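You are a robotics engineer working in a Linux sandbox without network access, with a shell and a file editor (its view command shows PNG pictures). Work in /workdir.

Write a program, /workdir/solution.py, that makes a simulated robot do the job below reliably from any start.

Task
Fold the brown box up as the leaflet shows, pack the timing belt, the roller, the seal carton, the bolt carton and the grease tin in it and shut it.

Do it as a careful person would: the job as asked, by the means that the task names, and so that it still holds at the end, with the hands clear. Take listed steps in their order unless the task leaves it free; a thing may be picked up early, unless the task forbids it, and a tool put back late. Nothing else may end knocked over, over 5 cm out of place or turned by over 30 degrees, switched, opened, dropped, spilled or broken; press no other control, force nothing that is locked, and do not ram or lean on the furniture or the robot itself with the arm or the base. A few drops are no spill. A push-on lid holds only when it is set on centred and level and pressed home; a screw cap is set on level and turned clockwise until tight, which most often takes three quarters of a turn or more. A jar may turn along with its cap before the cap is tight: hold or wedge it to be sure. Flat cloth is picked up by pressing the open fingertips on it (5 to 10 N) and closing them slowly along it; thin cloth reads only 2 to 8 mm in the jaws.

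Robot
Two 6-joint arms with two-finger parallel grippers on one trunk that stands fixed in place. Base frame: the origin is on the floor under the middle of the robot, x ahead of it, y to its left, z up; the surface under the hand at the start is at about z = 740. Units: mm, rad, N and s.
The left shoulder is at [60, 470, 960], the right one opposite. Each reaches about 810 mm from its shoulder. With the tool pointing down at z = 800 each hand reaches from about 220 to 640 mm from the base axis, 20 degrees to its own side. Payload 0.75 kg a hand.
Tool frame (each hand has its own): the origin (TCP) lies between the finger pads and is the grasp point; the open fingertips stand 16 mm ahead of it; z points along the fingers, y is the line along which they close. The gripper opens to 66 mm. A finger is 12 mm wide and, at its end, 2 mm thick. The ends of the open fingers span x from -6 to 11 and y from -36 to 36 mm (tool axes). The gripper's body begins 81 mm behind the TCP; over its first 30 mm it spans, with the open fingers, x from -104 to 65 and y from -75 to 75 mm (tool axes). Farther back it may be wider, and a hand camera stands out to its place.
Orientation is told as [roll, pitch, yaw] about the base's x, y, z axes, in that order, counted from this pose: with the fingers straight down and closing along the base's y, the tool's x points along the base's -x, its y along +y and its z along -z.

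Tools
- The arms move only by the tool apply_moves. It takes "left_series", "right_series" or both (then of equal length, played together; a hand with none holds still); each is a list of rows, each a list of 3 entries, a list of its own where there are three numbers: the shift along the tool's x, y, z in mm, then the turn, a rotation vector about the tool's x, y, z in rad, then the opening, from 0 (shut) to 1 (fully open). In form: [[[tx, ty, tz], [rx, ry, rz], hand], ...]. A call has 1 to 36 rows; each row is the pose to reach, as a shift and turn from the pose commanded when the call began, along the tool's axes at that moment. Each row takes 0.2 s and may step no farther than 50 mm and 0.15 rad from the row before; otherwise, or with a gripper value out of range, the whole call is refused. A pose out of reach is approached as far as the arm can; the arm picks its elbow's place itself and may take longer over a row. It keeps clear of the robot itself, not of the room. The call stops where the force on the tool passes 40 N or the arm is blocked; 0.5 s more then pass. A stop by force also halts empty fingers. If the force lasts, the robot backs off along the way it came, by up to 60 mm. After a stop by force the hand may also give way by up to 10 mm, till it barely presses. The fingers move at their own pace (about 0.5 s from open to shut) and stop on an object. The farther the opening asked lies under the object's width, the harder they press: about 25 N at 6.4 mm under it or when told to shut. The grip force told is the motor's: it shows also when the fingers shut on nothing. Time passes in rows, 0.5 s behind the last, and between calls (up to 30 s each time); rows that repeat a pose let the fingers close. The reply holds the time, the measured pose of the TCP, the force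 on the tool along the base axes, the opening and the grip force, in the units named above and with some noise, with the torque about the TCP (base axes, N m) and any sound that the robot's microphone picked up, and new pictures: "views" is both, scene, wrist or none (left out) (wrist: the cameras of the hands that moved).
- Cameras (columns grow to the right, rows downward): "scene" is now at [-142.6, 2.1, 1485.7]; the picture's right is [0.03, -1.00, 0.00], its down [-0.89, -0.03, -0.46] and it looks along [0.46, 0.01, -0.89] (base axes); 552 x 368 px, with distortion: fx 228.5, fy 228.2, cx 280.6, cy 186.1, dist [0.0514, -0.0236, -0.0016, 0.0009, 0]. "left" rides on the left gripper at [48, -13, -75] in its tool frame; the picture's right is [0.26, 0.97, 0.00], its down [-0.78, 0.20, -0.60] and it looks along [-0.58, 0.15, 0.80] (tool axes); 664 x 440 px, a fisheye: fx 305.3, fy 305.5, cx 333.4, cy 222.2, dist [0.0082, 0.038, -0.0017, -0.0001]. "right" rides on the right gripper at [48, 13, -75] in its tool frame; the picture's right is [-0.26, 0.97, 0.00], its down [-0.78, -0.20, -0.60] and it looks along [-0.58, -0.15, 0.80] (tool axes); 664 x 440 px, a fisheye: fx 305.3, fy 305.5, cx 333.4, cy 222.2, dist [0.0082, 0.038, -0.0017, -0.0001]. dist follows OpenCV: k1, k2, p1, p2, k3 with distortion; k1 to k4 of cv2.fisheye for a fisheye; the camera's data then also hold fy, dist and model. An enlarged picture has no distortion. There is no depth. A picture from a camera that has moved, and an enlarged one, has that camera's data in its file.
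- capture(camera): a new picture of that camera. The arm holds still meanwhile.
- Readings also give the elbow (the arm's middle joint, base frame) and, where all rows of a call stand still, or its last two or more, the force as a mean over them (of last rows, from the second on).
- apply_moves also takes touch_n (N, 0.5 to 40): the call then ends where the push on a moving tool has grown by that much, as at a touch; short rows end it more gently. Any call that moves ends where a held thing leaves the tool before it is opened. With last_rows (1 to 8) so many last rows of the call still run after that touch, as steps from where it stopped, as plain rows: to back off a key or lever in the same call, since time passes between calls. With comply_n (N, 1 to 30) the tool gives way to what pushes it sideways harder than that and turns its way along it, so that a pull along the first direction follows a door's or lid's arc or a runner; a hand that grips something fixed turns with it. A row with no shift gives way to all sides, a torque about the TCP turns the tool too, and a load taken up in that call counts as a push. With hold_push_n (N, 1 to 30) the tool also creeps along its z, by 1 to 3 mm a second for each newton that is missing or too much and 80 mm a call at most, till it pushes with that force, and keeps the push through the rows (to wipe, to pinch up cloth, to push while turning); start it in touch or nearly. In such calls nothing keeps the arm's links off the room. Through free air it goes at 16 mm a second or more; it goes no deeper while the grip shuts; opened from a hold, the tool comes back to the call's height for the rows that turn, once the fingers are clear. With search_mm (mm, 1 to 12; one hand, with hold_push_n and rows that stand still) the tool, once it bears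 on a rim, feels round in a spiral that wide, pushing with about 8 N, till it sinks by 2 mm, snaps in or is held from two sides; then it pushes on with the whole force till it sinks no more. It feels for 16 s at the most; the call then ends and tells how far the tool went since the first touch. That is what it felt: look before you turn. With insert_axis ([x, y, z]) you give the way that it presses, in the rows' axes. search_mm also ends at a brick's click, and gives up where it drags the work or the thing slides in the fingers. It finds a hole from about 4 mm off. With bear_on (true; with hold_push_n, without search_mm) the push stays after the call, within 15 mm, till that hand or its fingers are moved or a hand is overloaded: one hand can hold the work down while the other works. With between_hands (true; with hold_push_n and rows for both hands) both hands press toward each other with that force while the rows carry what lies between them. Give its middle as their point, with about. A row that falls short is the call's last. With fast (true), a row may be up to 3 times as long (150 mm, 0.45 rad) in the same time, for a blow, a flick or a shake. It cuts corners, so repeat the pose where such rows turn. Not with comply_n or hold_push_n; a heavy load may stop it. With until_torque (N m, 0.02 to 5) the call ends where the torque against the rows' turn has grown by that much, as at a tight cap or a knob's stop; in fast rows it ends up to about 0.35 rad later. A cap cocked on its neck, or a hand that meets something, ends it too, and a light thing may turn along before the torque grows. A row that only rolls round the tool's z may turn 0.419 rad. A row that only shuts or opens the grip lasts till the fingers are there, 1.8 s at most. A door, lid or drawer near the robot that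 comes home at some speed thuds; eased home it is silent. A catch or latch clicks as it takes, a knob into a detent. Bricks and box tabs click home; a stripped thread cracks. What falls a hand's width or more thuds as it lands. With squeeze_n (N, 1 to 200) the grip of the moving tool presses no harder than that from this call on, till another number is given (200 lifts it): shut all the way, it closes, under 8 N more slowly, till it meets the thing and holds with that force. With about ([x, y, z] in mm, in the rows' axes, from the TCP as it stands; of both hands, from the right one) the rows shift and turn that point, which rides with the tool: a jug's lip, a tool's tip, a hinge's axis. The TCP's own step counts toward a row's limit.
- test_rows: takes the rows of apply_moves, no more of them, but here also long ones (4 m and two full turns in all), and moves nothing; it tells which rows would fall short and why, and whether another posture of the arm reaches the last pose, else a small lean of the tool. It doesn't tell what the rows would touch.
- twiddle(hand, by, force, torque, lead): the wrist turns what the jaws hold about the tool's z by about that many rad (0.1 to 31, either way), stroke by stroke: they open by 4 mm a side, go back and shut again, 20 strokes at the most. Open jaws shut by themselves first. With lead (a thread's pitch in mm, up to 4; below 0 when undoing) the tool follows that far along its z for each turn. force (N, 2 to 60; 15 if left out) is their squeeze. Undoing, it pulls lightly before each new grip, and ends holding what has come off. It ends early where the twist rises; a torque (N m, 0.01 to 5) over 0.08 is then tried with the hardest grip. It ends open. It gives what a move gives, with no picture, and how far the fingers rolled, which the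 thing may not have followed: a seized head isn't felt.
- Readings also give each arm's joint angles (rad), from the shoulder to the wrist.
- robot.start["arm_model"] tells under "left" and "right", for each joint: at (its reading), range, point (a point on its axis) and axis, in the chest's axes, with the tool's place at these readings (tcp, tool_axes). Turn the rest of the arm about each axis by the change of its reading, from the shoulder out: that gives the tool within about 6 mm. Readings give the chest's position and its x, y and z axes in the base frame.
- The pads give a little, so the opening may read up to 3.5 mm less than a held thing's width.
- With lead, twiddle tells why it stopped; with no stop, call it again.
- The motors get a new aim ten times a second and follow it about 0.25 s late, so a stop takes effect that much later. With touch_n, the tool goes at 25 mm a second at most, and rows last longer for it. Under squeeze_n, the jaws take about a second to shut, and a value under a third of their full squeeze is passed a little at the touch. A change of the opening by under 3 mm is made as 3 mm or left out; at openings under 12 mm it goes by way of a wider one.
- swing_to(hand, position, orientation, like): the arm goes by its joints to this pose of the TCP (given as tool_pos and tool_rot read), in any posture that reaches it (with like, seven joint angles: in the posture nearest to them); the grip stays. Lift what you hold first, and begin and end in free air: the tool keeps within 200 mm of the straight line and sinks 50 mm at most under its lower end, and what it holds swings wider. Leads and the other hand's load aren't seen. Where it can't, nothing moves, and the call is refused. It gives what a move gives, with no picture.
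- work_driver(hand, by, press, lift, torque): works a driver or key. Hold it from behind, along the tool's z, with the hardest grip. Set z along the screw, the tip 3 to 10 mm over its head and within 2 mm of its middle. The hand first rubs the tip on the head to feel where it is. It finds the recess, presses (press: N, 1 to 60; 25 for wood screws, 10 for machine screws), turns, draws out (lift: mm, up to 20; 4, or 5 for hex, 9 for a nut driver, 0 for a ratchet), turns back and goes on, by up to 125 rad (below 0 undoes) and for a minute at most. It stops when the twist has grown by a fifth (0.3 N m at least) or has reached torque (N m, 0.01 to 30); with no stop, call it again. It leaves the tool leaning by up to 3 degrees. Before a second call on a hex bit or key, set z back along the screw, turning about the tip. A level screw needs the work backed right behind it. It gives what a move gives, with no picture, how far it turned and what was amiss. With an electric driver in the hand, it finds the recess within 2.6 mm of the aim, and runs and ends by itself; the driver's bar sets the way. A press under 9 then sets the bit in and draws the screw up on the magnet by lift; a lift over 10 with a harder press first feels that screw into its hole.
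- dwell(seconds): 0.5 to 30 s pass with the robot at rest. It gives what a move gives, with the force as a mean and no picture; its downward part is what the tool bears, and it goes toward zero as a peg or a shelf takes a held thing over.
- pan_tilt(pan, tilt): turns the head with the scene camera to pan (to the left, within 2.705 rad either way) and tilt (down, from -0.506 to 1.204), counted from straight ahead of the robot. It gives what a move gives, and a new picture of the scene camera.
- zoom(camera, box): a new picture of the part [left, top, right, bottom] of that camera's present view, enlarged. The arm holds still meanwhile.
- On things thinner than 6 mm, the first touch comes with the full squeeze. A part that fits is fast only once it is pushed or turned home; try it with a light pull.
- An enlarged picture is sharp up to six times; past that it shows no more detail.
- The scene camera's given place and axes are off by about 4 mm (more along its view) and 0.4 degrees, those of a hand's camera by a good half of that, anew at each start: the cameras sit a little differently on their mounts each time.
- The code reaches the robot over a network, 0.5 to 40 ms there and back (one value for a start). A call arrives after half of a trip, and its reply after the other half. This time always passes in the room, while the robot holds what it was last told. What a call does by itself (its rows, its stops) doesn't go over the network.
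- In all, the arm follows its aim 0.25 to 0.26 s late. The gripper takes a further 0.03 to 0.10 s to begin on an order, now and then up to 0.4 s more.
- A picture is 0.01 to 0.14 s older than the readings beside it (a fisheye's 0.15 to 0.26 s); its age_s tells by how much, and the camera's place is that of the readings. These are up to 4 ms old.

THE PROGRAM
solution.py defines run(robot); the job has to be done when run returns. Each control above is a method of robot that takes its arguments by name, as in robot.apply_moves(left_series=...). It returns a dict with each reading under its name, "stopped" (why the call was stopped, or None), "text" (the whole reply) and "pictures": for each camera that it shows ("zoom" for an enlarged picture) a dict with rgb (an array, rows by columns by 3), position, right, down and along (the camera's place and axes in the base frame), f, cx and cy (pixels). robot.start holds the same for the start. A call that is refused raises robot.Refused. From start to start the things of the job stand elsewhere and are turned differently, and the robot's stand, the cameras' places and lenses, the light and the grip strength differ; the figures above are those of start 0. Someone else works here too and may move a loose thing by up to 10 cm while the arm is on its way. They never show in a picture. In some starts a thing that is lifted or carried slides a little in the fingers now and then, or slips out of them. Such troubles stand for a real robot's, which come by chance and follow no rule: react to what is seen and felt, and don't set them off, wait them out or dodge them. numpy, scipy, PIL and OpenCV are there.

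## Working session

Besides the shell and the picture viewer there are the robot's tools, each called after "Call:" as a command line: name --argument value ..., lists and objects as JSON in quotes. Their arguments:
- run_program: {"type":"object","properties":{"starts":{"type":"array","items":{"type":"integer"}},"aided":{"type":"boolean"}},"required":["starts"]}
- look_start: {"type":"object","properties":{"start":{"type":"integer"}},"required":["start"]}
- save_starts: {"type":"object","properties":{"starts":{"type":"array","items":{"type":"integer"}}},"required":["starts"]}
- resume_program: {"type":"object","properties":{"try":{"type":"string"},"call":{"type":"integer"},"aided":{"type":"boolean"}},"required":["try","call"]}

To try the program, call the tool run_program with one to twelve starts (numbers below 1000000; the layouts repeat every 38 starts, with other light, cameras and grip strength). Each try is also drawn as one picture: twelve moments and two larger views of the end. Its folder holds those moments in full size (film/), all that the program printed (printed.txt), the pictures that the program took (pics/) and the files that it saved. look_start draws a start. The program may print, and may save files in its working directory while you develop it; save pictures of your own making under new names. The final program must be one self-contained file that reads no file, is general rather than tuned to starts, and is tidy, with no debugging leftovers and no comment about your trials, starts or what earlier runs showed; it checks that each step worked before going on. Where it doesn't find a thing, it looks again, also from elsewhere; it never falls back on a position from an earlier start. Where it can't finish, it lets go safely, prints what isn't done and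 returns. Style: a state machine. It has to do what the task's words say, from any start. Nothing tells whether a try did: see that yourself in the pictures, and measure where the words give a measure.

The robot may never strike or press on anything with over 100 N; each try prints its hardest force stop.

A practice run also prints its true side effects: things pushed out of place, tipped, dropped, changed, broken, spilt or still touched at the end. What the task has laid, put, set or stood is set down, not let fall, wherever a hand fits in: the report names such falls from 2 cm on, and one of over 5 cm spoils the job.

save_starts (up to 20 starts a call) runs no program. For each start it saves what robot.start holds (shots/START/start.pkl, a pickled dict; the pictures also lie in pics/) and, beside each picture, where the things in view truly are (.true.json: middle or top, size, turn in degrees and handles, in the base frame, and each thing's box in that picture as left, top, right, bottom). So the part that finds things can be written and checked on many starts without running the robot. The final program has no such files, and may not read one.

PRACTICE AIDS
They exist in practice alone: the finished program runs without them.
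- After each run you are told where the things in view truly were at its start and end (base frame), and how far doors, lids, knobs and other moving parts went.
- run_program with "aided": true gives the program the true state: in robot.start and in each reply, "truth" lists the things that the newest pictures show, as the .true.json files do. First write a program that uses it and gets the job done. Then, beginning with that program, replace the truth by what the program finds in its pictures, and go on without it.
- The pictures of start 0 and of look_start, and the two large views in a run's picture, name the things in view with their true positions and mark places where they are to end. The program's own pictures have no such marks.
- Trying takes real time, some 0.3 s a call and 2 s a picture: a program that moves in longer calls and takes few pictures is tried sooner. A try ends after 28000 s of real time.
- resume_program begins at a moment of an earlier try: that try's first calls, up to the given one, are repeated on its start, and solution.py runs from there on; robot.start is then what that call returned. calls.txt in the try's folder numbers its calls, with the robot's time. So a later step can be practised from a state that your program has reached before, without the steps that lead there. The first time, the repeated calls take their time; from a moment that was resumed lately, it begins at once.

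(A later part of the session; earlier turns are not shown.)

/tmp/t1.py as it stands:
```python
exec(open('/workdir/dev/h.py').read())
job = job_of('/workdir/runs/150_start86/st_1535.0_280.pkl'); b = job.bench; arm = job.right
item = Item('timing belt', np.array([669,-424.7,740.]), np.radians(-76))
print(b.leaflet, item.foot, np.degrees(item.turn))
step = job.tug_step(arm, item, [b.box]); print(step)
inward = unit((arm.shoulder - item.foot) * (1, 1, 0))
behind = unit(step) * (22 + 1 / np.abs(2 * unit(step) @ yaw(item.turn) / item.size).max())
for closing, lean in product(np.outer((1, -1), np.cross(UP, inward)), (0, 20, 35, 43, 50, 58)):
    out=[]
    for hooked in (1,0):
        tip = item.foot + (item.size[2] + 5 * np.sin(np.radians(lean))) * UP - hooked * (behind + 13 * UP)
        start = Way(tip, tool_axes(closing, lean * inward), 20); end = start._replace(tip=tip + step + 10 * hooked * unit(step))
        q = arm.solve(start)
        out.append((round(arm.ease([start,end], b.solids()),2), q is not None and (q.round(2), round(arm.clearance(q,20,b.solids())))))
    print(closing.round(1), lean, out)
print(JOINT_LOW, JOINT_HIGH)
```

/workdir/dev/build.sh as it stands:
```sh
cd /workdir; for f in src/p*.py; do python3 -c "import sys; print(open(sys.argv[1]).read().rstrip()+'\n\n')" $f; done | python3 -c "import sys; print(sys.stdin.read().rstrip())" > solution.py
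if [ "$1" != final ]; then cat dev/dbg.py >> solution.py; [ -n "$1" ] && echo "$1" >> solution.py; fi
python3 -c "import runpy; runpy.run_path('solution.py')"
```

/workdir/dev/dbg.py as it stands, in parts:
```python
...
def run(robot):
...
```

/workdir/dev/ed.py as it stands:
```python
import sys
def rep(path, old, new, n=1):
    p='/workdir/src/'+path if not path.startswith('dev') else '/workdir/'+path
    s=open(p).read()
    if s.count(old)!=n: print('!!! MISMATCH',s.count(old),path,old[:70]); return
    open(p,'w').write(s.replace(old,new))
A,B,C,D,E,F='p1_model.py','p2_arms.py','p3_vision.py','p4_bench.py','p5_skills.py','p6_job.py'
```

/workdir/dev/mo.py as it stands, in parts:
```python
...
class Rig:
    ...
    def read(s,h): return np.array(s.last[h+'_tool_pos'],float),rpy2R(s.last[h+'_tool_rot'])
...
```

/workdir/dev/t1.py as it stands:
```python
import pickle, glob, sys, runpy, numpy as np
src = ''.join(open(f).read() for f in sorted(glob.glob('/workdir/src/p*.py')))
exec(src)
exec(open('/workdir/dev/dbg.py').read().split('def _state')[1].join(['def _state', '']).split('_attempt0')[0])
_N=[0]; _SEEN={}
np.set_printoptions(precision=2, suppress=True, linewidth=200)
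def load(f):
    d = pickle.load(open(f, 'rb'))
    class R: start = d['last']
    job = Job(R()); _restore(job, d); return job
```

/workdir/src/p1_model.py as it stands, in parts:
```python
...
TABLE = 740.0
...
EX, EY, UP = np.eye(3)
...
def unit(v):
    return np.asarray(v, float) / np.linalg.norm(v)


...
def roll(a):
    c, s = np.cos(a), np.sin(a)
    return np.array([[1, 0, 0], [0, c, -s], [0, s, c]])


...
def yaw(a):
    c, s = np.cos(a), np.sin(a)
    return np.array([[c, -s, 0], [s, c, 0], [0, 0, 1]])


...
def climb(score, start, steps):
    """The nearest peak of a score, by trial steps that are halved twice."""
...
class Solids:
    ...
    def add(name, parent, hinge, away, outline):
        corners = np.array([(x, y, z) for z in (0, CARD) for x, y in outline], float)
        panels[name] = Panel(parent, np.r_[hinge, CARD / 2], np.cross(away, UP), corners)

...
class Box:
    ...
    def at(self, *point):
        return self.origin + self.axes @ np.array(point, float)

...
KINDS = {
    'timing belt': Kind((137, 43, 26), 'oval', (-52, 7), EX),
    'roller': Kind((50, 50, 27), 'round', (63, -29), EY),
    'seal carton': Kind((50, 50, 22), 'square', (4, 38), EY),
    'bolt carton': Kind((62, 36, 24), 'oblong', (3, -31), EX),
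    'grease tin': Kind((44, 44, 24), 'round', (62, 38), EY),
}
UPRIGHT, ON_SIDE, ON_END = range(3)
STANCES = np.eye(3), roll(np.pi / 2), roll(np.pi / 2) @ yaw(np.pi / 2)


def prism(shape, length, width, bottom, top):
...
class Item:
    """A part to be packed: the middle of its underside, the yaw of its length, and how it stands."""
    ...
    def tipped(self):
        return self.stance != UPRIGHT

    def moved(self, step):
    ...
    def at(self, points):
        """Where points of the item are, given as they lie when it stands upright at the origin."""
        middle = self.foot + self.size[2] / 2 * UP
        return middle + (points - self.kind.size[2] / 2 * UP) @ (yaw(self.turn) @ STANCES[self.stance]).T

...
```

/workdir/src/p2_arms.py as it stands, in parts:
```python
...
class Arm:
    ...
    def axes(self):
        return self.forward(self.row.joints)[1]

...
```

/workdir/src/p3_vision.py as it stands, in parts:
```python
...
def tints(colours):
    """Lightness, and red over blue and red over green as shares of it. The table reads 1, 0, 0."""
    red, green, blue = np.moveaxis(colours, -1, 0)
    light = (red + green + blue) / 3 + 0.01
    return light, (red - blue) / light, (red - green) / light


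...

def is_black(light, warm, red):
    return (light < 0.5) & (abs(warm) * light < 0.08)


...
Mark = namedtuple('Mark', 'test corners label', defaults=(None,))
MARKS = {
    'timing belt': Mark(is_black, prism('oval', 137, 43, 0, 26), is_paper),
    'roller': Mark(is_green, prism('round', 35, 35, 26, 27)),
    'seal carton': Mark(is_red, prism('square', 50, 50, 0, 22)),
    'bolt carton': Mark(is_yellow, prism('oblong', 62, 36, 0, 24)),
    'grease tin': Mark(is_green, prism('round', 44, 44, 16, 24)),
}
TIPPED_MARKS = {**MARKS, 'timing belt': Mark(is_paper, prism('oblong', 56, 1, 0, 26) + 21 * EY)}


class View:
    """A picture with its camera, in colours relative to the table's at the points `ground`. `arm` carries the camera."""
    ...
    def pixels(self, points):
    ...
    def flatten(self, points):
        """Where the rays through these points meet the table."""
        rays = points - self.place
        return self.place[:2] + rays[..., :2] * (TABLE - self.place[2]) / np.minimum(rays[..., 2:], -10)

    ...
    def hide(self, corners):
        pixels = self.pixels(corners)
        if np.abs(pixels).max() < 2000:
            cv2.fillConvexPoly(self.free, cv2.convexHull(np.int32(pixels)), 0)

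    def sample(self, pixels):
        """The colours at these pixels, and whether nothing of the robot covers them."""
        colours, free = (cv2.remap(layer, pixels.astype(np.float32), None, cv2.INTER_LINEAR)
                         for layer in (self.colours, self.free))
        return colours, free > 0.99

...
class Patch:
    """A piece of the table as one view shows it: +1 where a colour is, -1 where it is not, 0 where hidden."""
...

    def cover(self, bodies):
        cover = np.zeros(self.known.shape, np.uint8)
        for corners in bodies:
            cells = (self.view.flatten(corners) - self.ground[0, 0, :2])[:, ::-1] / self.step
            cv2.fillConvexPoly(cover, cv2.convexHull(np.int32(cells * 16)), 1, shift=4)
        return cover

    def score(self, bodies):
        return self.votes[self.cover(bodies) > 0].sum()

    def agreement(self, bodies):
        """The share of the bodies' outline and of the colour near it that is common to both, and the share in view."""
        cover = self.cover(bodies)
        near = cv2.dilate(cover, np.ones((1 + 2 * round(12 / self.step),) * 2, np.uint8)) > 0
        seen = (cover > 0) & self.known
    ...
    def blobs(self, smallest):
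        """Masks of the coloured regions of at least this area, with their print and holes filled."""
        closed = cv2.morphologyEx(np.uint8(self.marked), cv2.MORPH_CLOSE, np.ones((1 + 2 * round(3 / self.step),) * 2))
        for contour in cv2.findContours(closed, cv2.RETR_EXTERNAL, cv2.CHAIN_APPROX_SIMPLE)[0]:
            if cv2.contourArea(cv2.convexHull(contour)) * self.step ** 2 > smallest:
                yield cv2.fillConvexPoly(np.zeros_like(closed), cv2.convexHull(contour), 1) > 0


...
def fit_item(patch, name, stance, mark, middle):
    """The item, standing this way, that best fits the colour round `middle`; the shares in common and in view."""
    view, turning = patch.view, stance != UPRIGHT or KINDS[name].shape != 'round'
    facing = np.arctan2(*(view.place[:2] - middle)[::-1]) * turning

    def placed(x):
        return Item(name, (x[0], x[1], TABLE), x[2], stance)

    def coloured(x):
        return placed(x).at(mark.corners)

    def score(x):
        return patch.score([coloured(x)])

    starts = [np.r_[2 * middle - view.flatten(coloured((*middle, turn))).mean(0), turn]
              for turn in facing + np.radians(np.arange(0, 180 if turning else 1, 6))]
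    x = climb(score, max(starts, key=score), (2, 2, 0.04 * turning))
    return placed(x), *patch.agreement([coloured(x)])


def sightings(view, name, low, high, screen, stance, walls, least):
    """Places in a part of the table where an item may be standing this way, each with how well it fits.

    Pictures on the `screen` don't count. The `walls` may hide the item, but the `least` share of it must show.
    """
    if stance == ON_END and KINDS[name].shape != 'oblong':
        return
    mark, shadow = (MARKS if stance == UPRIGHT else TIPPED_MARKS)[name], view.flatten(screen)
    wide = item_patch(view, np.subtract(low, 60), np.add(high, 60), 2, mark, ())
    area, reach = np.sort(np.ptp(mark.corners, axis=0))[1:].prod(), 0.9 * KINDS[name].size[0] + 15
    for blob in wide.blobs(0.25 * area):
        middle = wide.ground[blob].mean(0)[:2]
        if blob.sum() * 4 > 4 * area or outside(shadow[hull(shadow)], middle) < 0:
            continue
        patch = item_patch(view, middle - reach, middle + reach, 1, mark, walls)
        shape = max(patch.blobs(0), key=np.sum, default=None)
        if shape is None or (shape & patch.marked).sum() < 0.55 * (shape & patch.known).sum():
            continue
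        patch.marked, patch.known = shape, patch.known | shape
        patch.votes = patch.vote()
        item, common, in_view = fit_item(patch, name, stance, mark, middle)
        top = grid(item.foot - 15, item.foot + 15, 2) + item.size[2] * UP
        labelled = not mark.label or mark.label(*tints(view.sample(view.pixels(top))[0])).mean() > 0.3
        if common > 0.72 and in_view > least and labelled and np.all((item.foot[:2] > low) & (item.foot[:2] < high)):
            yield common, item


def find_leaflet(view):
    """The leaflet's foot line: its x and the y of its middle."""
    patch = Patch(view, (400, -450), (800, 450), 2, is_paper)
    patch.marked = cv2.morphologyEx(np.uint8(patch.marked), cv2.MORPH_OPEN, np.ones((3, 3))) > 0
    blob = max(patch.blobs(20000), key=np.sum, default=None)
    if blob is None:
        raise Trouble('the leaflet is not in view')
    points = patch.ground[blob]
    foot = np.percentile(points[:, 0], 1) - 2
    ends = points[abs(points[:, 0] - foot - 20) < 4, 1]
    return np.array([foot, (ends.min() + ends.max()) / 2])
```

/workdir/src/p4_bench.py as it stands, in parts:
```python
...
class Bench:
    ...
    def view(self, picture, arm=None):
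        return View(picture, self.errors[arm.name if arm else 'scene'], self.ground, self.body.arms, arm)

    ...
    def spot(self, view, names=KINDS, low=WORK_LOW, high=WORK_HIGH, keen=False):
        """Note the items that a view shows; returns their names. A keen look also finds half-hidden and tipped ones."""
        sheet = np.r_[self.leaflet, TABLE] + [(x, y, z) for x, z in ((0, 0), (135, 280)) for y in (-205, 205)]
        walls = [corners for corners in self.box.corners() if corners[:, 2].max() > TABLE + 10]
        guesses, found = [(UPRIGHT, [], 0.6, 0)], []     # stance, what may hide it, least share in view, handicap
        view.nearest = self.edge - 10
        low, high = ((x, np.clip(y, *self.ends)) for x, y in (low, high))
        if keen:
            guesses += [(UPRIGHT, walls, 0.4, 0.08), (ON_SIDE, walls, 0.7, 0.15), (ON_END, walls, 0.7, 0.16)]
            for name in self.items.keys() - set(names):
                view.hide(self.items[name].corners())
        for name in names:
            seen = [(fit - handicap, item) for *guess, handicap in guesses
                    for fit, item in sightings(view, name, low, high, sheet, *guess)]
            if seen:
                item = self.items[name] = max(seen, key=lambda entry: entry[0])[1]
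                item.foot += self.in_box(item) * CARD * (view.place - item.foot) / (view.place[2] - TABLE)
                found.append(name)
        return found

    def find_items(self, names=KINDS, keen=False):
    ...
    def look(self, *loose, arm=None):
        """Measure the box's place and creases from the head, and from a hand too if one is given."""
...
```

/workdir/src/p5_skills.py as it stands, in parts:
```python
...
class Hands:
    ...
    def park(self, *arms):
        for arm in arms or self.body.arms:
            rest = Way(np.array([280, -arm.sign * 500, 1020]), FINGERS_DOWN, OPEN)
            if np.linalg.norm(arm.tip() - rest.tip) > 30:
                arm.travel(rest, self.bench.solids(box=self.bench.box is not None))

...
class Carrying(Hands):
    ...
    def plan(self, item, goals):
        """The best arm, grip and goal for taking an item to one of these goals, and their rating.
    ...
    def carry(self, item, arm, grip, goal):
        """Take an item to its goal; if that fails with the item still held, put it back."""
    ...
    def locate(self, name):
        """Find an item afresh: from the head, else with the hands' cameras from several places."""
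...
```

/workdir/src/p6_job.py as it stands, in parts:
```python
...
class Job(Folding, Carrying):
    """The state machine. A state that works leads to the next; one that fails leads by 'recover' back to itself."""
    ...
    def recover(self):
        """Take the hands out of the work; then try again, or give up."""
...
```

```bash
cd /workdir && python3 - <<'EOF'
from PIL import Image, ImageDraw
import json, numpy as np
d='runs/163_start164/pics/'
names=['952_zoom','954_left','966_zoom','967_zoom','976_left','982_left']
W,H=440,300
sheet=Image.new('RGB',(3*W,2*H))
for n,p in enumerate(names):
    im=Image.open(d+p+'.png').convert('RGB'); print(p, im.size); im.thumbnail((W,H)); ImageDraw.Draw(im).text((4,4),p,fill=(255,255,0)); sheet.paste(im,((n%3)*W,(n//3)*H))
sheet.save('dev/look164.png')
EOF
sed -n 90,140p dev/dbg.py; cat dev/x4.py
```

```text
952_zoom (552, 372)
954_left (664, 440)
966_zoom (552, 372)
967_zoom (552, 372)
976_left (664, 440)
982_left (664, 440)
def _state(job):
    b = job.bench; plain = lambda v: {k: x for k, x in v.__dict__.items() if k not in ('view', 'body', 'kind')}
    return dict(arms=[dict(offsets=a.offsets, sent=a.sent, row=tuple(a.row)) for a in job.body.arms], todo=list(job.todo), errors=b.errors, bent=set(b.bent), leaflet=b.leaflet, edge=b.edge, ends=b.ends, ground=b.ground,
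                box=b.box and (b.box.place, b.box.angles), furniture=[tuple(x) for x in b.furniture], items=[(i.name, i.foot, i.turn, i.stance) for i in b.items.values()],
                overview=b.overview and {k: v for k, v in plain(b.overview).items() if k not in ('colours', 'rgb')}, plan=b.floor_plan and plain(b.floor_plan), last={k: v for k, v in job.body.last.items() if k != 'pictures'}, n=_N[0], seen=dict(_SEEN))
def _restore(job, d):
    b = job.bench
    for a, x in zip(job.body.arms, d['arms']): a.offsets, a.sent, a.row = x['offsets'], x['sent'], Row(*x['row'])
    job.todo = [s for s in job.states if list(job.states).index(s) >= list(job.states).index(globals().get('FROM') or d['todo'][0])]
    b.errors, b.bent, b.leaflet = d['errors'], d['bent'], d['leaflet']; b.box = Box(*d['box'][0], d['box'][1]); b.furniture = [Solid(*x) for x in d['furniture']]; b.ends, b.ground = d['ends'], d['ground']
    b.items = {i[0]: Item(*i) for i in d['items']}; b.overview = View.__new__(View); b.overview.nearest = 0; b.overview.__dict__.update(d['overview']); b.floor_plan = Patch.__new__(Patch); b.floor_plan.__dict__.update(d['plan'])
    job.body.last = d['last']; _N[0] = d['n']; _SEEN.update(d['seen']); b.edge = d.get('edge') or (262 if d['leaflet'][0] > 650 else 195)
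_attempt0 = Job.attempt
def _attempt(s, state):
    s.right.wait(0.2); L = s.body.last
    print(f'== {state} @call {_N[0]} t={L["clock"]:.0f}')
    _pk.dump(_state(s), open(f"st_{L['clock']:.1f}_{L['right_tool_pos'][0]:.0f}.pkl", 'wb'))
    if state == STOP_AT or sum(s.failures.values()) >= MAX_FAIL: return 'end'
    return _attempt0(s, state)
Job.attempt = _attempt
MAX_FAIL = 4
def run(robot):
    r = _R(robot); job = Job(r); _JOB.append(job)
    if r.clock > 1:
        fs = sorted(_gl.glob(f'/workdir/runs/{globals().get("RUN", "")}*/st_*.pkl'), key=lambda f: (-abs(float(f.split('st_')[1].split('_')[0]) - r.clock), f)); _restore(job, _pk.load(open(fs[-1], 'rb'))); print('restored', fs[-1], r.clock)
    if globals().get('RESYNC'):
        for a in job.body.arms:
            P = np.array([280., -a.sign * 500, 1036]); job.body.last = r.swing_to(hand=a.name, position=P.tolist(), orientation=[0, 0, 0]); a.sent = P, FINGERS_DOWN
            a.row = a.row._replace(joints=a.joints(), push=ZERO)
    try: (globals().get('EXP') or Job.run)(job)
    finally: print('final', _angs()); print(' ' * 2500)
_anchor0 = Arm.anchor
def _anchor(s):
    e = lambda a: (a.tip() - a.forward(a.row.joints)[0] - a.axes @ fingertip(0)).round(1)
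    before = e(s), e(s.other), s.other.force.round(), s.body.last['clock']
    _anchor0(s)
    print(f'  anchor[{_N[0]}] {s.name} err {before[0]} -> {e(s)} other {before[1]} -> {e(s.other)} F {before[2]} -> {s.other.force.round()} w {s.width} dt {s.body.last["clock"] - before[3]:.1f}', _where())
Arm.anchor = _anchor
def EXP(job):
    b = job.bench
    job.park(); b.look()
    for name, spot in HIDE.items():
        item = job.locate(name)
        for back in range(0, 120, 10):
            p = np.r_[spot[:2], TABLE]; p = p + back * unit(np.array([400, np.sign(spot[1]) * 430, TABLE]) - p)
            goals = lambda grip: [(0, Item(name, p, np.radians(t))) for t in spot[2:]]
            rating, *how = job.plan(item, goals)
            if rating > 0.1: break
        print('hide', name, p, rating)
        if rating <= 0.1: continue
        before = item.foot.copy()
        try: job.carry(item, *how)
        except Trouble as t: print('hide failed', t); job.recover(); continue
        job.park()
        b.items[name].foot = before
    Job.run(job)
```

View /workdir/dev/look164.png

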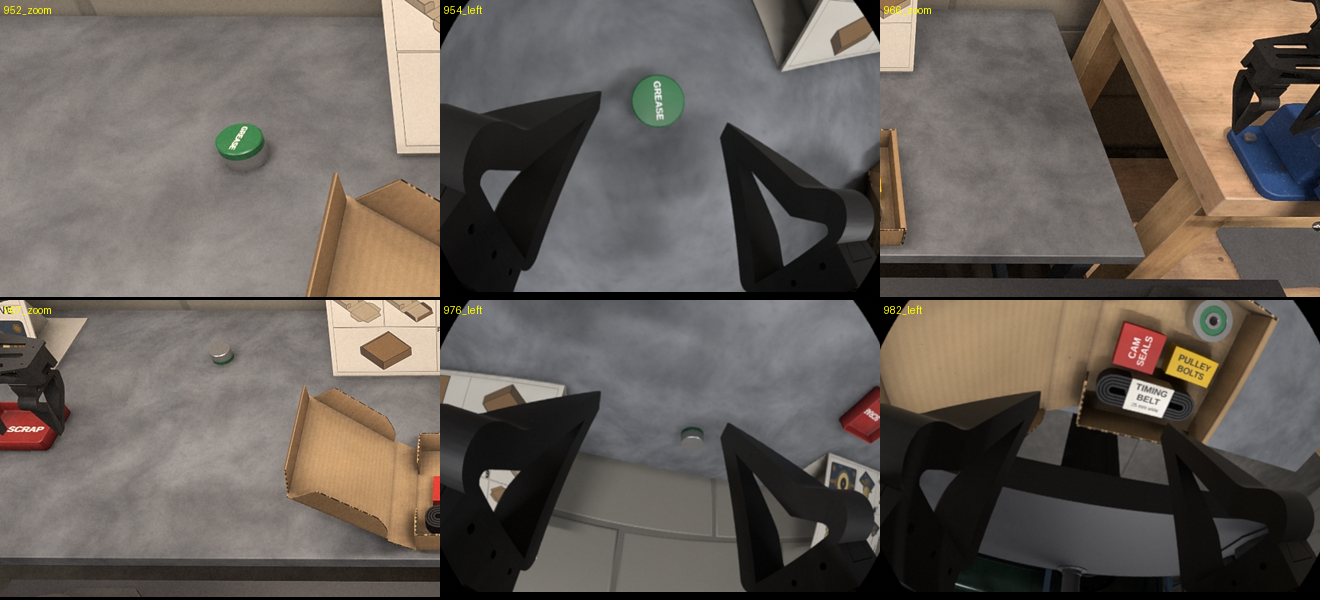

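```bash
cd /workdir && grep -h -o "spot [a-zK]* [a-z ]* STANCE[0-9]/1[5-8][0-9][.0-9]*" runs/*/printed.txt | sort | uniq -c | head; grep -h "MISSING" runs/*/printed.txt | grep -E ", 1[5-8][0-9](\.[0-9])?\)" | sort | uniq -c | head -5; grep -h -o "spot [a-zK]* [a-z ]* STANCE[0-9]/[0-9None.]*" runs/*/printed.txt | sort | uniq -c | sort -rn | head -14; awk '$1>=885 && $1<=912' runs/163_start164/calls.txt | tr '\n' ';'; python3 - <<'EOF'
from PIL import Image
d='/workdir/runs/163_start164/pics/'
a=Image.open(d+'967_zoom.png').crop((245,40,310,95)).resize((390,330),Image.BICUBIC)
b=Image.open(d+'976_left.png').crop((350,178,410,229)).resize((390,330),Image.BICUBIC)
c=Image.open(d+'952_zoom.png').crop((250,135,355,224)).resize((390,330),Image.BICUBIC)
s=Image.new('RGB',(1170,330)); [s.paste(x,(390*i,0)) for i,x in enumerate((a,b,c))]; s.save('/workdir/dev/look164b.png')
EOF
```

```text
      1 spot lK bolt carton STANCE0/180
      1 spot lK seal carton STANCE0/180
      1 spot rK roller STANCE0/180
      2 spot rK timing belt STANCE0/180
      2 spot sK bolt carton STANCE0/180
      2 spot sK roller STANCE0/180
      2 spot sK seal carton STANCE0/180
      3 spot sK timing belt STANCE0/180
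      1   spot sK bolt carton MISSING ([406.0, 207.0, 755.0], 180)
      6 spot lK timing belt STANCE0/90
      4 spot sK timing belt STANCE0/90
      3 spot sK timing belt STANCE0/44
      3 spot sK timing belt STANCE0/180
      2 spot sK timing belt STANCE0/18
      2 spot sK seal carton STANCE1/90
      2 spot sK seal carton STANCE0/180
      2 spot sK roller STANCE0/180
      2 spot sK bolt carton STANCE0/180
      2 spot rK timing belt STANCE0/44
      2 spot rK timing belt STANCE0/180
      2 spot rK timing belt STANCE0/18
      1 spot sK timing belt STANCE1/90
      1 spot sK roller STANCE1/90
885 1708.8 s apply_moves;886 1709.7 s apply_moves;887 1709.7 s zoom;888 1709.9 s zoom;889 1710.2 s zoom;890 1710.3 s zoom;891 1717.3 s apply_moves;892 1718.3 s apply_moves;893 1720.1 s apply_moves;894 1721.1 s apply_moves;895 1722.0 s apply_moves;896 1722.9 s apply_moves;897 1724.7 s apply_moves;898 1726.8 s apply_moves;899 1727.7 s apply_moves;900 1729.0 s apply_moves;901 1729.7 s swing_to;902 1736.3 s apply_moves;903 1736.3 s zoom;904 1736.5 s zoom;905 1736.7 s zoom;906 1736.9 s zoom;907 1744.7 s apply_moves;908 1746.3 s apply_moves;909 1747.2 s apply_moves;910 1755.0 s apply_moves;911 1756.5 s apply_moves;912 1759.9 s apply_moves;
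```

View /workdir/dev/look164b.png

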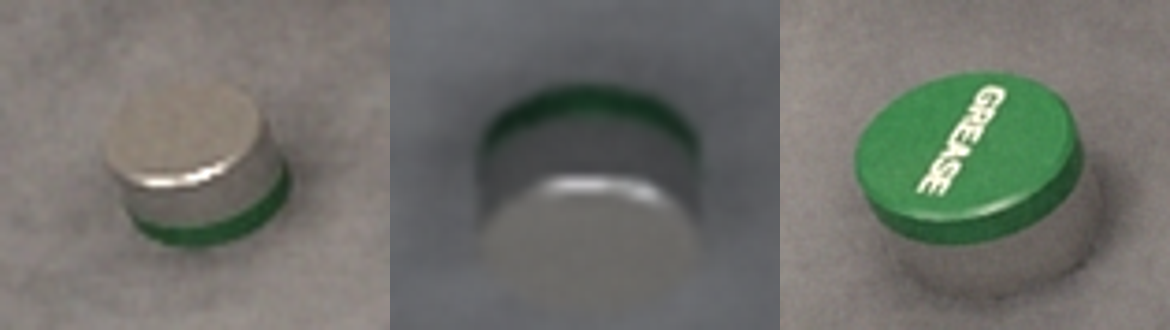

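```bash
cd /workdir && rm -rf src_bak_163 && cp -r src src_bak_163 && cat > /tmp/e1.py <<'EOF'
exec(open('/workdir/dev/ed.py').read())
rep(A, '''UPRIGHT, ON_SIDE, ON_END = range(3)
STANCES = np.eye(3), roll(np.pi / 2), roll(np.pi / 2) @ yaw(np.pi / 2)
''', '''UPRIGHT, ON_SIDE, ON_END, ON_LID = range(4)
STANCES = np.eye(3), roll(np.pi / 2), roll(np.pi / 2) @ yaw(np.pi / 2), roll(np.pi)
''')
rep(A, "        return self.stance != UPRIGHT\n", "        return self.stance in (ON_SIDE, ON_END)\n")
rep(C, '''def is_black(light, warm, red):''', '''def is_metal(light, warm, red):
    return (light > 0.4) & (warm < 0.22)


def is_black(light, warm, red):''')
rep(C, '''21 * EY)}
''', '''21 * EY)}
# An item that lies on its lid is told by its bare body in the box, and by the lid's rim elsewhere.
BARE_MARKS = {'grease tin': Mark(is_metal, prism('round', 43, 43, 0, 16))}
''')
rep(C, '''    def sample(self, pixels):''', '''    def confine(self, corners):
        """Blank out all that is not seen within the outline of these corners."""
        free = self.free.copy()
        self.hide(corners)
        self.free = free - self.free

    def sample(self, pixels):''')
rep(C, '''    def cover(self, bodies):
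        cover = np.zeros(self.known.shape, np.uint8)
        for corners in bodies:
            cells = (self.view.flatten(corners) - self.ground[0, 0, :2])[:, ::-1] / self.step
            cv2.fillConvexPoly(cover, cv2.convexHull(np.int32(cells * 16)), 1, shift=4)
        return cover

    def score(self, bodies):
        return self.votes[self.cover(bodies) > 0].sum()

    def agreement(self, bodies):
        """The share of the bodies' outline and of the colour near it that is common to both, and the share in view."""
        cover = self.cover(bodies)
''', '''    def cover(self, bodies, in_front=()):
        cover = np.zeros(self.known.shape, np.uint8)
        for value, corners in [*product([1], bodies), *product([0], in_front)]:
            cells = (self.view.flatten(corners) - self.ground[0, 0, :2])[:, ::-1] / self.step
            cv2.fillConvexPoly(cover, cv2.convexHull(np.int32(cells * 16)), value, shift=4)
        return cover

    def score(self, bodies, in_front=()):
        return self.votes[self.cover(bodies, in_front) > 0].sum()

    def agreement(self, bodies, in_front=()):
        """The share of the bodies' outline and of the colour near it that is common to both, and the share in view."""
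        cover = self.cover(bodies, in_front)
''')
rep(C, "    view, turning = patch.view, stance != UPRIGHT or KINDS[name].shape != 'round'\n",
       "    view, turning = patch.view, stance == ON_SIDE or KINDS[name].shape != 'round'\n")
rep(C, "    mark, shadow = (MARKS if stance == UPRIGHT else TIPPED_MARKS)[name], view.flatten(screen)\n",
       "    mark, shadow = {UPRIGHT: MARKS, ON_LID: BARE_MARKS}.get(stance, TIPPED_MARKS)[name], view.flatten(screen)\n")
rep(C, '''def find_leaflet(view):''', '''def rim_sightings(view, name, low, high):
    """Places where an item may be lying on its lid, which then shows as a sickle of colour under its bare body."""
    lid, body = MARKS[name], BARE_MARKS[name]
    wide = Patch(view, np.subtract(low, 30), np.add(high, 30), 2, lid.test)

    def placed(x):
        return Item(name, (*x, TABLE), stance=ON_LID)

    def sickle(x):
        return [placed(x).at(lid.corners)], [placed(x).at(body.corners)]

    def score(x):
        return patch.score(*sickle(x))

    for blob in wide.blobs(100):
        middle = wide.ground[blob].mean(0)[:2]
        patch = Patch(view, middle - 60, middle + 60, 1, lid.test)
        starts = middle + np.outer(range(0, 24, 2), unit(middle - view.place[:2]))
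        x = climb(score, max(starts, key=score), (2, 2))
        common, in_view = patch.agreement(*sickle(x))
        if common > 0.45 and in_view > 0.5 and np.all((x > low) & (x < high)):
            yield common, placed(x)


def find_leaflet(view):''')
rep(D, '''                    for fit, item in sightings(view, name, low, high, sheet, *guess)]
            if seen:
''', '''                    for fit, item in sightings(view, name, low, high, sheet, *guess)]
            if keen and not seen and name in BARE_MARKS:
                seen = list(rim_sightings(view, name, low, high))
                view.confine(self.box.origin + prism('oblong', 194, 170, 0, 30) @ self.box.axes.T)
                seen += sightings(view, name, low, high, sheet, ON_LID, walls, 0.4)
            if seen:
''')
rep(D, "A keen look also finds half-hidden and tipped ones.", "A keen look also finds half-hidden and fallen ones.")
EOF
python3 /tmp/e1.py && sh dev/build.sh "STOP_AT='raise the far side'" && grep -n "keen=" src/*.py
```

```text
src/p4_bench.py:82:    def spot(self, view, names=KINDS, low=WORK_LOW, high=WORK_HIGH, keen=False):
src/p4_bench.py:106:    def find_items(self, names=KINDS, keen=False):
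src/p4_bench.py:115:                found = self.spot(self.zoom_table(low, high), missing, keen=keen)
src/p5_skills.py:604:        found = bench.spot(bench.wrist(arm), [item.name], item.foot[:2] - 110, item.foot[:2] + 110, keen=True)
src/p5_skills.py:720:        if not bench.find_items([name], keen=True):
src/p5_skills.py:727:                found = bench.spot(bench.wrist(arm), [name], keen=True)
```

Call:
run_program --starts '[164]' --aided true

```text
start 164: the program ran to its end; ended at 102 s after 59 calls; force stops 0; side effects: none; picture: runs/164_start164/film.png
truly, at the start (base frame, mm): brown box middle [454.0, 13.0, 741.0], turned -14.0 degrees; timing belt middle [588.0, -364.0, 753.0], turned 180.0 degrees; brown box inside top [454.0, 14.0, 743.0], turned -14.0 degrees; roller middle [377.0, -352.0, 753.0], turned -171.0 degrees; seal carton middle [322.0, 458.0, 751.0], turned 128.0 degrees; bolt carton middle [749.0, 354.0, 752.0], turned -71.0 degrees; grease tin middle [671.0, 402.0, 752.0], turned 168.0 degrees; brown box left front ear middle [304.0, -71.0, 741.0], turned to -0.0 degrees (shut 90.0, open 0.0); brown box wall top middle [420.0, -126.0, 741.0], turned to -0.0 degrees (shut 90.0, open 0.0); brown box front wall middle [426.0, -100.0, 741.0], turned to -0.0 degrees (shut 90.0, open 0.0); brown box inner wall middle [413.0, -152.0, 741.0], turned to 0.0 degrees (shut 90.0, open 0.0); brown box left side middle [332.0, 43.0, 741.0], turned to 0.0 degrees (shut 90.0, open 0.0); brown box right front ear middle [548.0, -131.0, 741.0], turned to -0.0 degrees (shut 90.0, open 0.0); scrap tray middle [525.0, 810.0, 753.0], turned -90.0 degrees; brown box left back ear middle [359.0, 155.0, 741.0], turned to 0.0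 degrees (shut 90.0, open 0.0); brown box right side middle [576.0, -17.0, 741.0], turned to 0.0 degrees (shut 90.0, open 0.0)
truly, at the end (base frame, mm): brown box middle [454.0, 13.0, 741.0], turned -14.0 degrees; timing belt middle [588.0, -364.0, 753.0], turned 180.0 degrees; brown box inside top [454.0, 14.0, 743.0], turned -14.0 degrees; roller middle [377.0, -352.0, 753.0], turned -171.0 degrees; seal carton middle [322.0, 458.0, 751.0], turned 128.0 degrees; bolt carton middle [749.0, 354.0, 752.0], turned -71.0 degrees; grease tin middle [671.0, 402.0, 752.0], turned 168.0 degrees; vice jaw middle [283.0, -680.0, 950.0], slid to -0.0 (shut 0.0, open 80.0); vice screw bar middle [208.0, -680.0, 926.0], turned to -0.0 degrees (shut 0.0, open 200.0); brown box left lid wing middle [396.0, 263.0, 741.0], turned to 0.0 degrees (shut 90.0, open 0.0); brown box lid flap middle [533.0, 336.0, 741.0], turned to 0.0 degrees (shut 90.0, open 0.0)
truly, parts that move: brown box left front ear turns from 90 (shut) to 0 (open) degrees: -0 at the start, -0 to -0 on the way, -0 at the end; brown box wall top turns from 90 (shut) to 0 (open) degrees: -0 at the start, -0 to -0 on the way, -0 at the end; brown box front wall turns from 90 (shut) to 0 (open) degrees: -0 at the start, -0 to -0 on the way, -0 at the end; brown box inner wall turns from 90 (shut) to 0 (open) degrees: 0 at the start, 0 to 0 on the way, 0 at the end; brown box left side turns from 90 (shut) to 0 (open) degrees: 0 at the start, 0 to 0 on the way, 0 at the end; brown box right front ear turns from 90 (shut) to 0 (open) degrees: -0 at the start, -0 to -0 on the way, -0 at the end; brown box left back ear turns from 90 (shut) to 0 (open) degrees: 0 at the start, 0 to 0 on the way, 0 at the end; brown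 box right side turns from 90 (shut) to 0 (open) degrees: 0 at the start, 0 to 0 on the way, 0 at the end
```

```bash
cd /workdir && mkdir -p dev/craft && cat > /tmp/c.py <<'EOF'
exec(open('/workdir/dev/t1.py').read())
fs = sorted(glob.glob('/workdir/runs/164_start164/st_*.pkl'), key=lambda f: float(f.split('st_')[1].split('_')[0]))
d = pickle.load(open(fs[-1], 'rb'))
ref = next(x for x in (pickle.load(open(f, 'rb')) for f in glob.glob('/workdir/runs/157_start126/st_*.pkl')) if x['todo'][0] == 'pack the grease tin')
d['todo'], d['bent'] = ref['todo'], ref['bent']
d['box'] = (np.array([379., -20, 0.017]), ref['box'][1])
d['items'] = [(n, np.array([x, y, 743.]), np.radians(t), 0) for n, x, y, t in (('timing belt', 325, -12, -89), ('roller', 444, -48, 0), ('seal carton', 381, 19, 0), ('bolt carton', 382, -50, -89))]
d['seen'] = {}; d['n'] = 902
pickle.dump(d, open('/workdir/dev/craft/st_1736.3_280.pkl', 'wb'))
print(d['todo'], {k: round(v) for k, v in d['box'][1].items()})
EOF
python3 /tmp/c.py
cat > dev/x5.py <<'EOF'
def EXP(job):
    b, name = job.bench, 'grease tin'
    job.park(); b.look()
    for spot in SPOTS:
        for _ in range(3):
            try:
                item = job.locate(name)
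                goals = lambda grip: [(0, Item(name, np.r_[spot, TABLE], np.radians(t))) for t in range(0, 360, 45)]
                rating, *how = job.plan(item, goals)
                if rating <= 0.1: print('no plan', spot); break
                job.carry(item, *how); job.park(); del b.items[name]; print('PUT', spot); break
            except Trouble as t: print('exp failed', t); job.recover()
    Job.run(job)
_rim = rim_sightings
def rim_sightings(view, name, low, high):
    for common, item in _rim(view, name, low, high):
        print(f'   rim {view.name} {common:.2f}', item.foot[:2]); yield common, item
EOF
sh dev/build.sh "MAX_FAIL=12;RUN='../dev/craft';SPOTS=[(330,520),(560,300),(300,-250),(600,-350)];exec(open('/workdir/dev/x5.py').read())"
```

```text
['pack the grease tin', 'shut the box'] {'floor': 0, 'front wall': 90, 'wall top': 90, 'inner wall': 90, 'back wall': 34, 'lid': 10, 'flap': 54, 'far tab': 0, 'far side': 90, 'far front ear': 90, 'far back ear': 87, 'far wing': 90, 'near tab': 0, 'near side': 90, 'near front ear': 90, 'near back ear': 88, 'near wing': 94}
```

Call:
resume_program --try "163_start164" --call 902 --aided true

```text
start 164: the program ran to its end; ended at 2073 s after 170 calls; force stops 0; side effects: none; picture: runs/165_start164/film.png
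truly, at the start (base frame, mm): brown box middle [454.0, 13.0, 741.0], turned -14.0 degrees; timing belt middle [588.0, -364.0, 753.0], turned 180.0 degrees; brown box inside top [454.0, 14.0, 743.0], turned -14.0 degrees; roller middle [377.0, -352.0, 753.0], turned -171.0 degrees; seal carton middle [322.0, 458.0, 751.0], turned 128.0 degrees; bolt carton middle [749.0, 354.0, 752.0], turned -71.0 degrees; grease tin middle [671.0, 402.0, 752.0], turned 168.0 degrees; brown box left front ear middle [304.0, -71.0, 741.0], turned to -0.0 degrees (shut 90.0, open 0.0); brown box wall top middle [420.0, -126.0, 741.0], turned to -0.0 degrees (shut 90.0, open 0.0); brown box front wall middle [426.0, -100.0, 741.0], turned to -0.0 degrees (shut 90.0, open 0.0); brown box inner wall middle [413.0, -152.0, 741.0], turned to 0.0 degrees (shut 90.0, open 0.0); brown box left side middle [332.0, 43.0, 741.0], turned to 0.0 degrees (shut 90.0, open 0.0); brown box right front ear middle [548.0, -131.0, 741.0], turned to -0.0 degrees (shut 90.0, open 0.0); scrap tray middle [525.0, 810.0, 753.0], turned -90.0 degrees; brown box left back ear middle [359.0, 155.0, 741.0], turned to 0.0 degrees (shut 90.0, open 0.0); brown box right side middle [576.0, -17.0, 741.0], turned to 0.0 degrees (shut 90.0, open 0.0)
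truly, at the end (base frame, mm): brown box middle [375.0, -23.0, 741.0], turned 0.0 degrees; brown box inside top [375.0, -22.0, 743.0], turned 0.0 degrees; roller middle [439.0, -52.0, 756.0], turned 9.0 degrees; bolt carton middle [378.0, -54.0, 755.0], turned -90.0 degrees; grease tin middle [441.0, 12.0, 755.0], turned -12.0 degrees; vice jaw middle [283.0, -680.0, 950.0], slid to -0.0 (shut 0.0, open 80.0); vice screw bar middle [208.0, -680.0, 926.0], turned to -0.0 degrees (shut 0.0, open 200.0)
truly, parts that move: brown box left front ear turns from 90 (shut) to 0 (open) degrees: -0 at the start, -76.2 to 160.7 on the way, 89.6 at the end; brown box wall top turns from 90 (shut) to 0 (open) degrees: -0 at the start, -0 to 97.7 on the way, 92.5 at the end; brown box front wall turns from 90 (shut) to 0 (open) degrees: -0 at the start, -1 to 90.7 on the way, 89.4 at the end; brown box inner wall turns from 90 (shut) to 0 (open) degrees: 0 at the start, 0 to 109.5 on the way, 86.7 at the end; brown box left side turns from 90 (shut) to 0 (open) degrees: 0 at the start, 0 to 160.2 on the way, 89.5 at the end; brown box right front ear turns from 90 (shut) to 0 (open) degrees: -0 at the start, -76.5 to 145.7 on the way, 89.6 at the end; brown box left back ear turns from 90 (shut) to 0 (open) degrees: 0 at the start, -76.2 to 158.5 on the way, 89.4 at the end; brown box right side turns from 90 (shut) to 0 (open) degrees: 0 at the start, 0 to 160.4 on the way, 89.5 at the end
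```

```bash
cd /workdir && grep -v "^ *$" runs/165_start164/printed.txt | grep -v "look\|anchor" | cut -c1-150 | head -70
```

```text
restored /workdir/runs/../dev/craft/st_1736.3_280.pkl 1736.3
  spot sK grease tin MISSING ([728.0, 495.0, 752.0], 180)
   rim scene 0.77 [733.9 496.9]
  spot sK grease tin STANCE3/180 [733.9 496.9 740. ] [ 5.9  1.9 13. ]
  plan[905] ('grease tin', np.float64(0.5), 'left', (90, -40), array([330., 520., 740.]))
   rim left 0.87 [732.1 496.3]
  spot lK grease tin STANCE3/180 [732.1 496.3 740. ] [ 4.1  1.3 13. ]
PUT (330, 520)
  spot sK grease tin MISSING ([323.0, 519.0, 752.0], 180)
   rim scene 0.78 [328.1 520.7]
  spot sK grease tin STANCE3/180 [328.1 520.7 740. ] [ 5.1  1.7 13. ]
  plan[923] ('grease tin', 1.0, 'left', (90, 0), array([560., 300., 740.]))
  spot lK grease tin MISSING ([323.0, 519.0, 752.0], 180)
exp failed the grease tin is not where it was
   rim scene 0.83 [327.7 520.6]
  spot sK grease tin STANCE3/180 [327.7 520.6 740. ] [ 4.7  1.6 13. ]
  plan[928] ('grease tin', 1.0, 'left', (90, 0), array([560., 300., 740.]))
   rim left 0.47 [326.9 520.4]
  spot lK grease tin STANCE3/180 [326.9 520.4 740. ] [ 3.9  1.4 13. ]
PUT (560, 300)
  spot sK grease tin MISSING ([557.0, 299.0, 752.0], 180)
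  spot sK grease tin MISSING ([557.0, 299.0, 752.0], 180)
  spot sK grease tin MISSING ([557.0, 299.0, 752.0], 180)
  spot lK grease tin MISSING ([557.0, 299.0, 752.0], 180)
   rim left 0.77 [561.6 299.7]
  spot lK grease tin STANCE3/180 [561.6 299.7 740. ] [ 4.6  0.7 13. ]
  plan[954] ('grease tin', 0, None, None, None)
no plan (300, -250)
  spot sK grease tin MISSING ([557.0, 299.0, 752.0], 180)
  spot sK grease tin MISSING ([557.0, 299.0, 752.0], 180)
  spot sK grease tin MISSING ([557.0, 299.0, 752.0], 180)
  spot sK grease tin MISSING ([557.0, 299.0, 752.0], 180)
  spot lK grease tin MISSING ([557.0, 299.0, 752.0], 180)
   rim left 0.77 [562.  299.9]
  spot lK grease tin STANCE3/180 [562.  299.9 740. ] [ 5.   0.9 13. ]
  plan[966] ('grease tin', 0, None, None, None)
no plan (600, -350)
== pack the grease tin @call 967 t=1862
  spot sK grease tin MISSING ([557.0, 299.0, 752.0], 180)
  spot sK grease tin MISSING ([557.0, 299.0, 752.0], 180)
  spot sK grease tin MISSING ([557.0, 299.0, 752.0], 180)
  spot sK grease tin MISSING ([557.0, 299.0, 752.0], 180)
  spot lK grease tin MISSING ([557.0, 299.0, 752.0], 180)
   rim left 0.75 [561.1 300. ]
  spot lK grease tin STANCE3/180 [561.1 300.  740. ] [ 4.1  1.  13. ]
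  plan[980] ('grease tin', np.float64(0.81), 'left', (180, 30), array([444.4,  20.2, 743. ]))
  spot lK grease tin MISSING ([557.0, 299.0, 752.0], 180)
Failed to pack the grease tin: the grease tin is not where it was.
== pack the grease tin @call 985 t=1904
  spot sK grease tin MISSING ([557.0, 299.0, 752.0], 180)
  spot sK grease tin MISSING ([557.0, 299.0, 752.0], 180)
  spot sK grease tin MISSING ([557.0, 299.0, 752.0], 180)
  spot sK grease tin MISSING ([557.0, 299.0, 752.0], 180)
  spot lK grease tin MISSING ([557.0, 299.0, 752.0], 180)
   rim left 0.79 [561.7 299.6]
  spot lK grease tin STANCE3/180 [561.7 299.6 740. ] [ 4.7  0.6 13. ]
  plan[998] ('grease tin', np.float64(0.81), 'left', (180, 30), array([444.3,  20.2, 743. ]))
  spot lK grease tin MISSING ([557.0, 299.0, 752.0], 180)
   rim scene 0.53 [451.   16.6]
  spot sK grease tin STANCE3/180 [448.2  16.3 743. ] [ 3.2  0.3 12. ]
== shut the box @call 1019 t=1978
  spread[1027] w=14.4 fw=89 wt=93 iw=86 bw=35 fs=89 ffe=90 fbe=88 ns=90 nfe=90
  spread[1034] w=14.8 fw=89 wt=92 iw=87 bw=35 fs=89 ffe=90 ns=89 nfe=90 nbe=89
  swing_lid[1047] w=0.0 bw=90 l=67 flap=52 fs=90 fbe=90 fwg=87 ns=90 nbe=90 nw=89
  tuck_flap[1068] w=47.6 fw=89 wt=92 iw=87 bw=87 l=93 flap=87 ffe=90 fbe=89 nbe=89
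The box is folded, packed and shut.
final 
```

```bash
cd /workdir && ls runs/165_start164/pics | grep png | tail -9 | tr '\n' ' '; ls runs/165_start164/st_*; cat > /tmp/m.py <<'EOF'
exec(open('/workdir/dev/t1.py').read())
import json, re
from PIL import Image
d='/workdir/runs/165_start164/'
job = load(sorted(glob.glob(d+'st_*.pkl'))[-1]); b = job.bench
z = sorted(glob.glob(d + 'pics/*_zoom.png'), key=lambda p: int(re.search(r'(\d+)_zoom', p).group(1)))
p = z[-6]; j = json.load(open(p[:-4]+'.json')); print(p, list(j))
pic = dict(j); pic['rgb'] = np.array(Image.open(p).convert('RGB'))
view = b.view(pic)
for n in b.items:
    if n != 'grease tin': view.hide(b.items[n].corners())
view.confine(b.box.origin + prism('oblong', 194, 170, 0, 30) @ b.box.axes.T)
m = is_metal(*tints(view.colours))
o = pic['rgb'].copy(); o[m & (view.free > .99)] = (255, 0, 255); o[view.free < .99] //= 3
c = view.pixels(b.items['grease tin'].foot + 24*UP).astype(int); print(c, [round(float(v[c[1], c[0]]), 2) for v in tints(view.colours)])
Image.fromarray(np.hstack([pic['rgb'], o])).save('/workdir/dev/look165.png')
EOF
python3 /tmp/m.py
```

```text
967_zoom.png 968_zoom.png 969_zoom.png 972_left.png 987_zoom.png 988_zoom.png 990_left.png 993_zoom.png 995_left.png runs/165_start164/st_1861.7_277.pkl
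runs/165_start164/st_1904.5_277.pkl
runs/165_start164/st_1977.9_277.pkl
/workdir/runs/165_start164/pics/1085_zoom.png ['position', 'right', 'down', 'along', 'f', 'cx', 'cy', 'age_s']
[286 162] [1.2, 0.1, 0.03]
```

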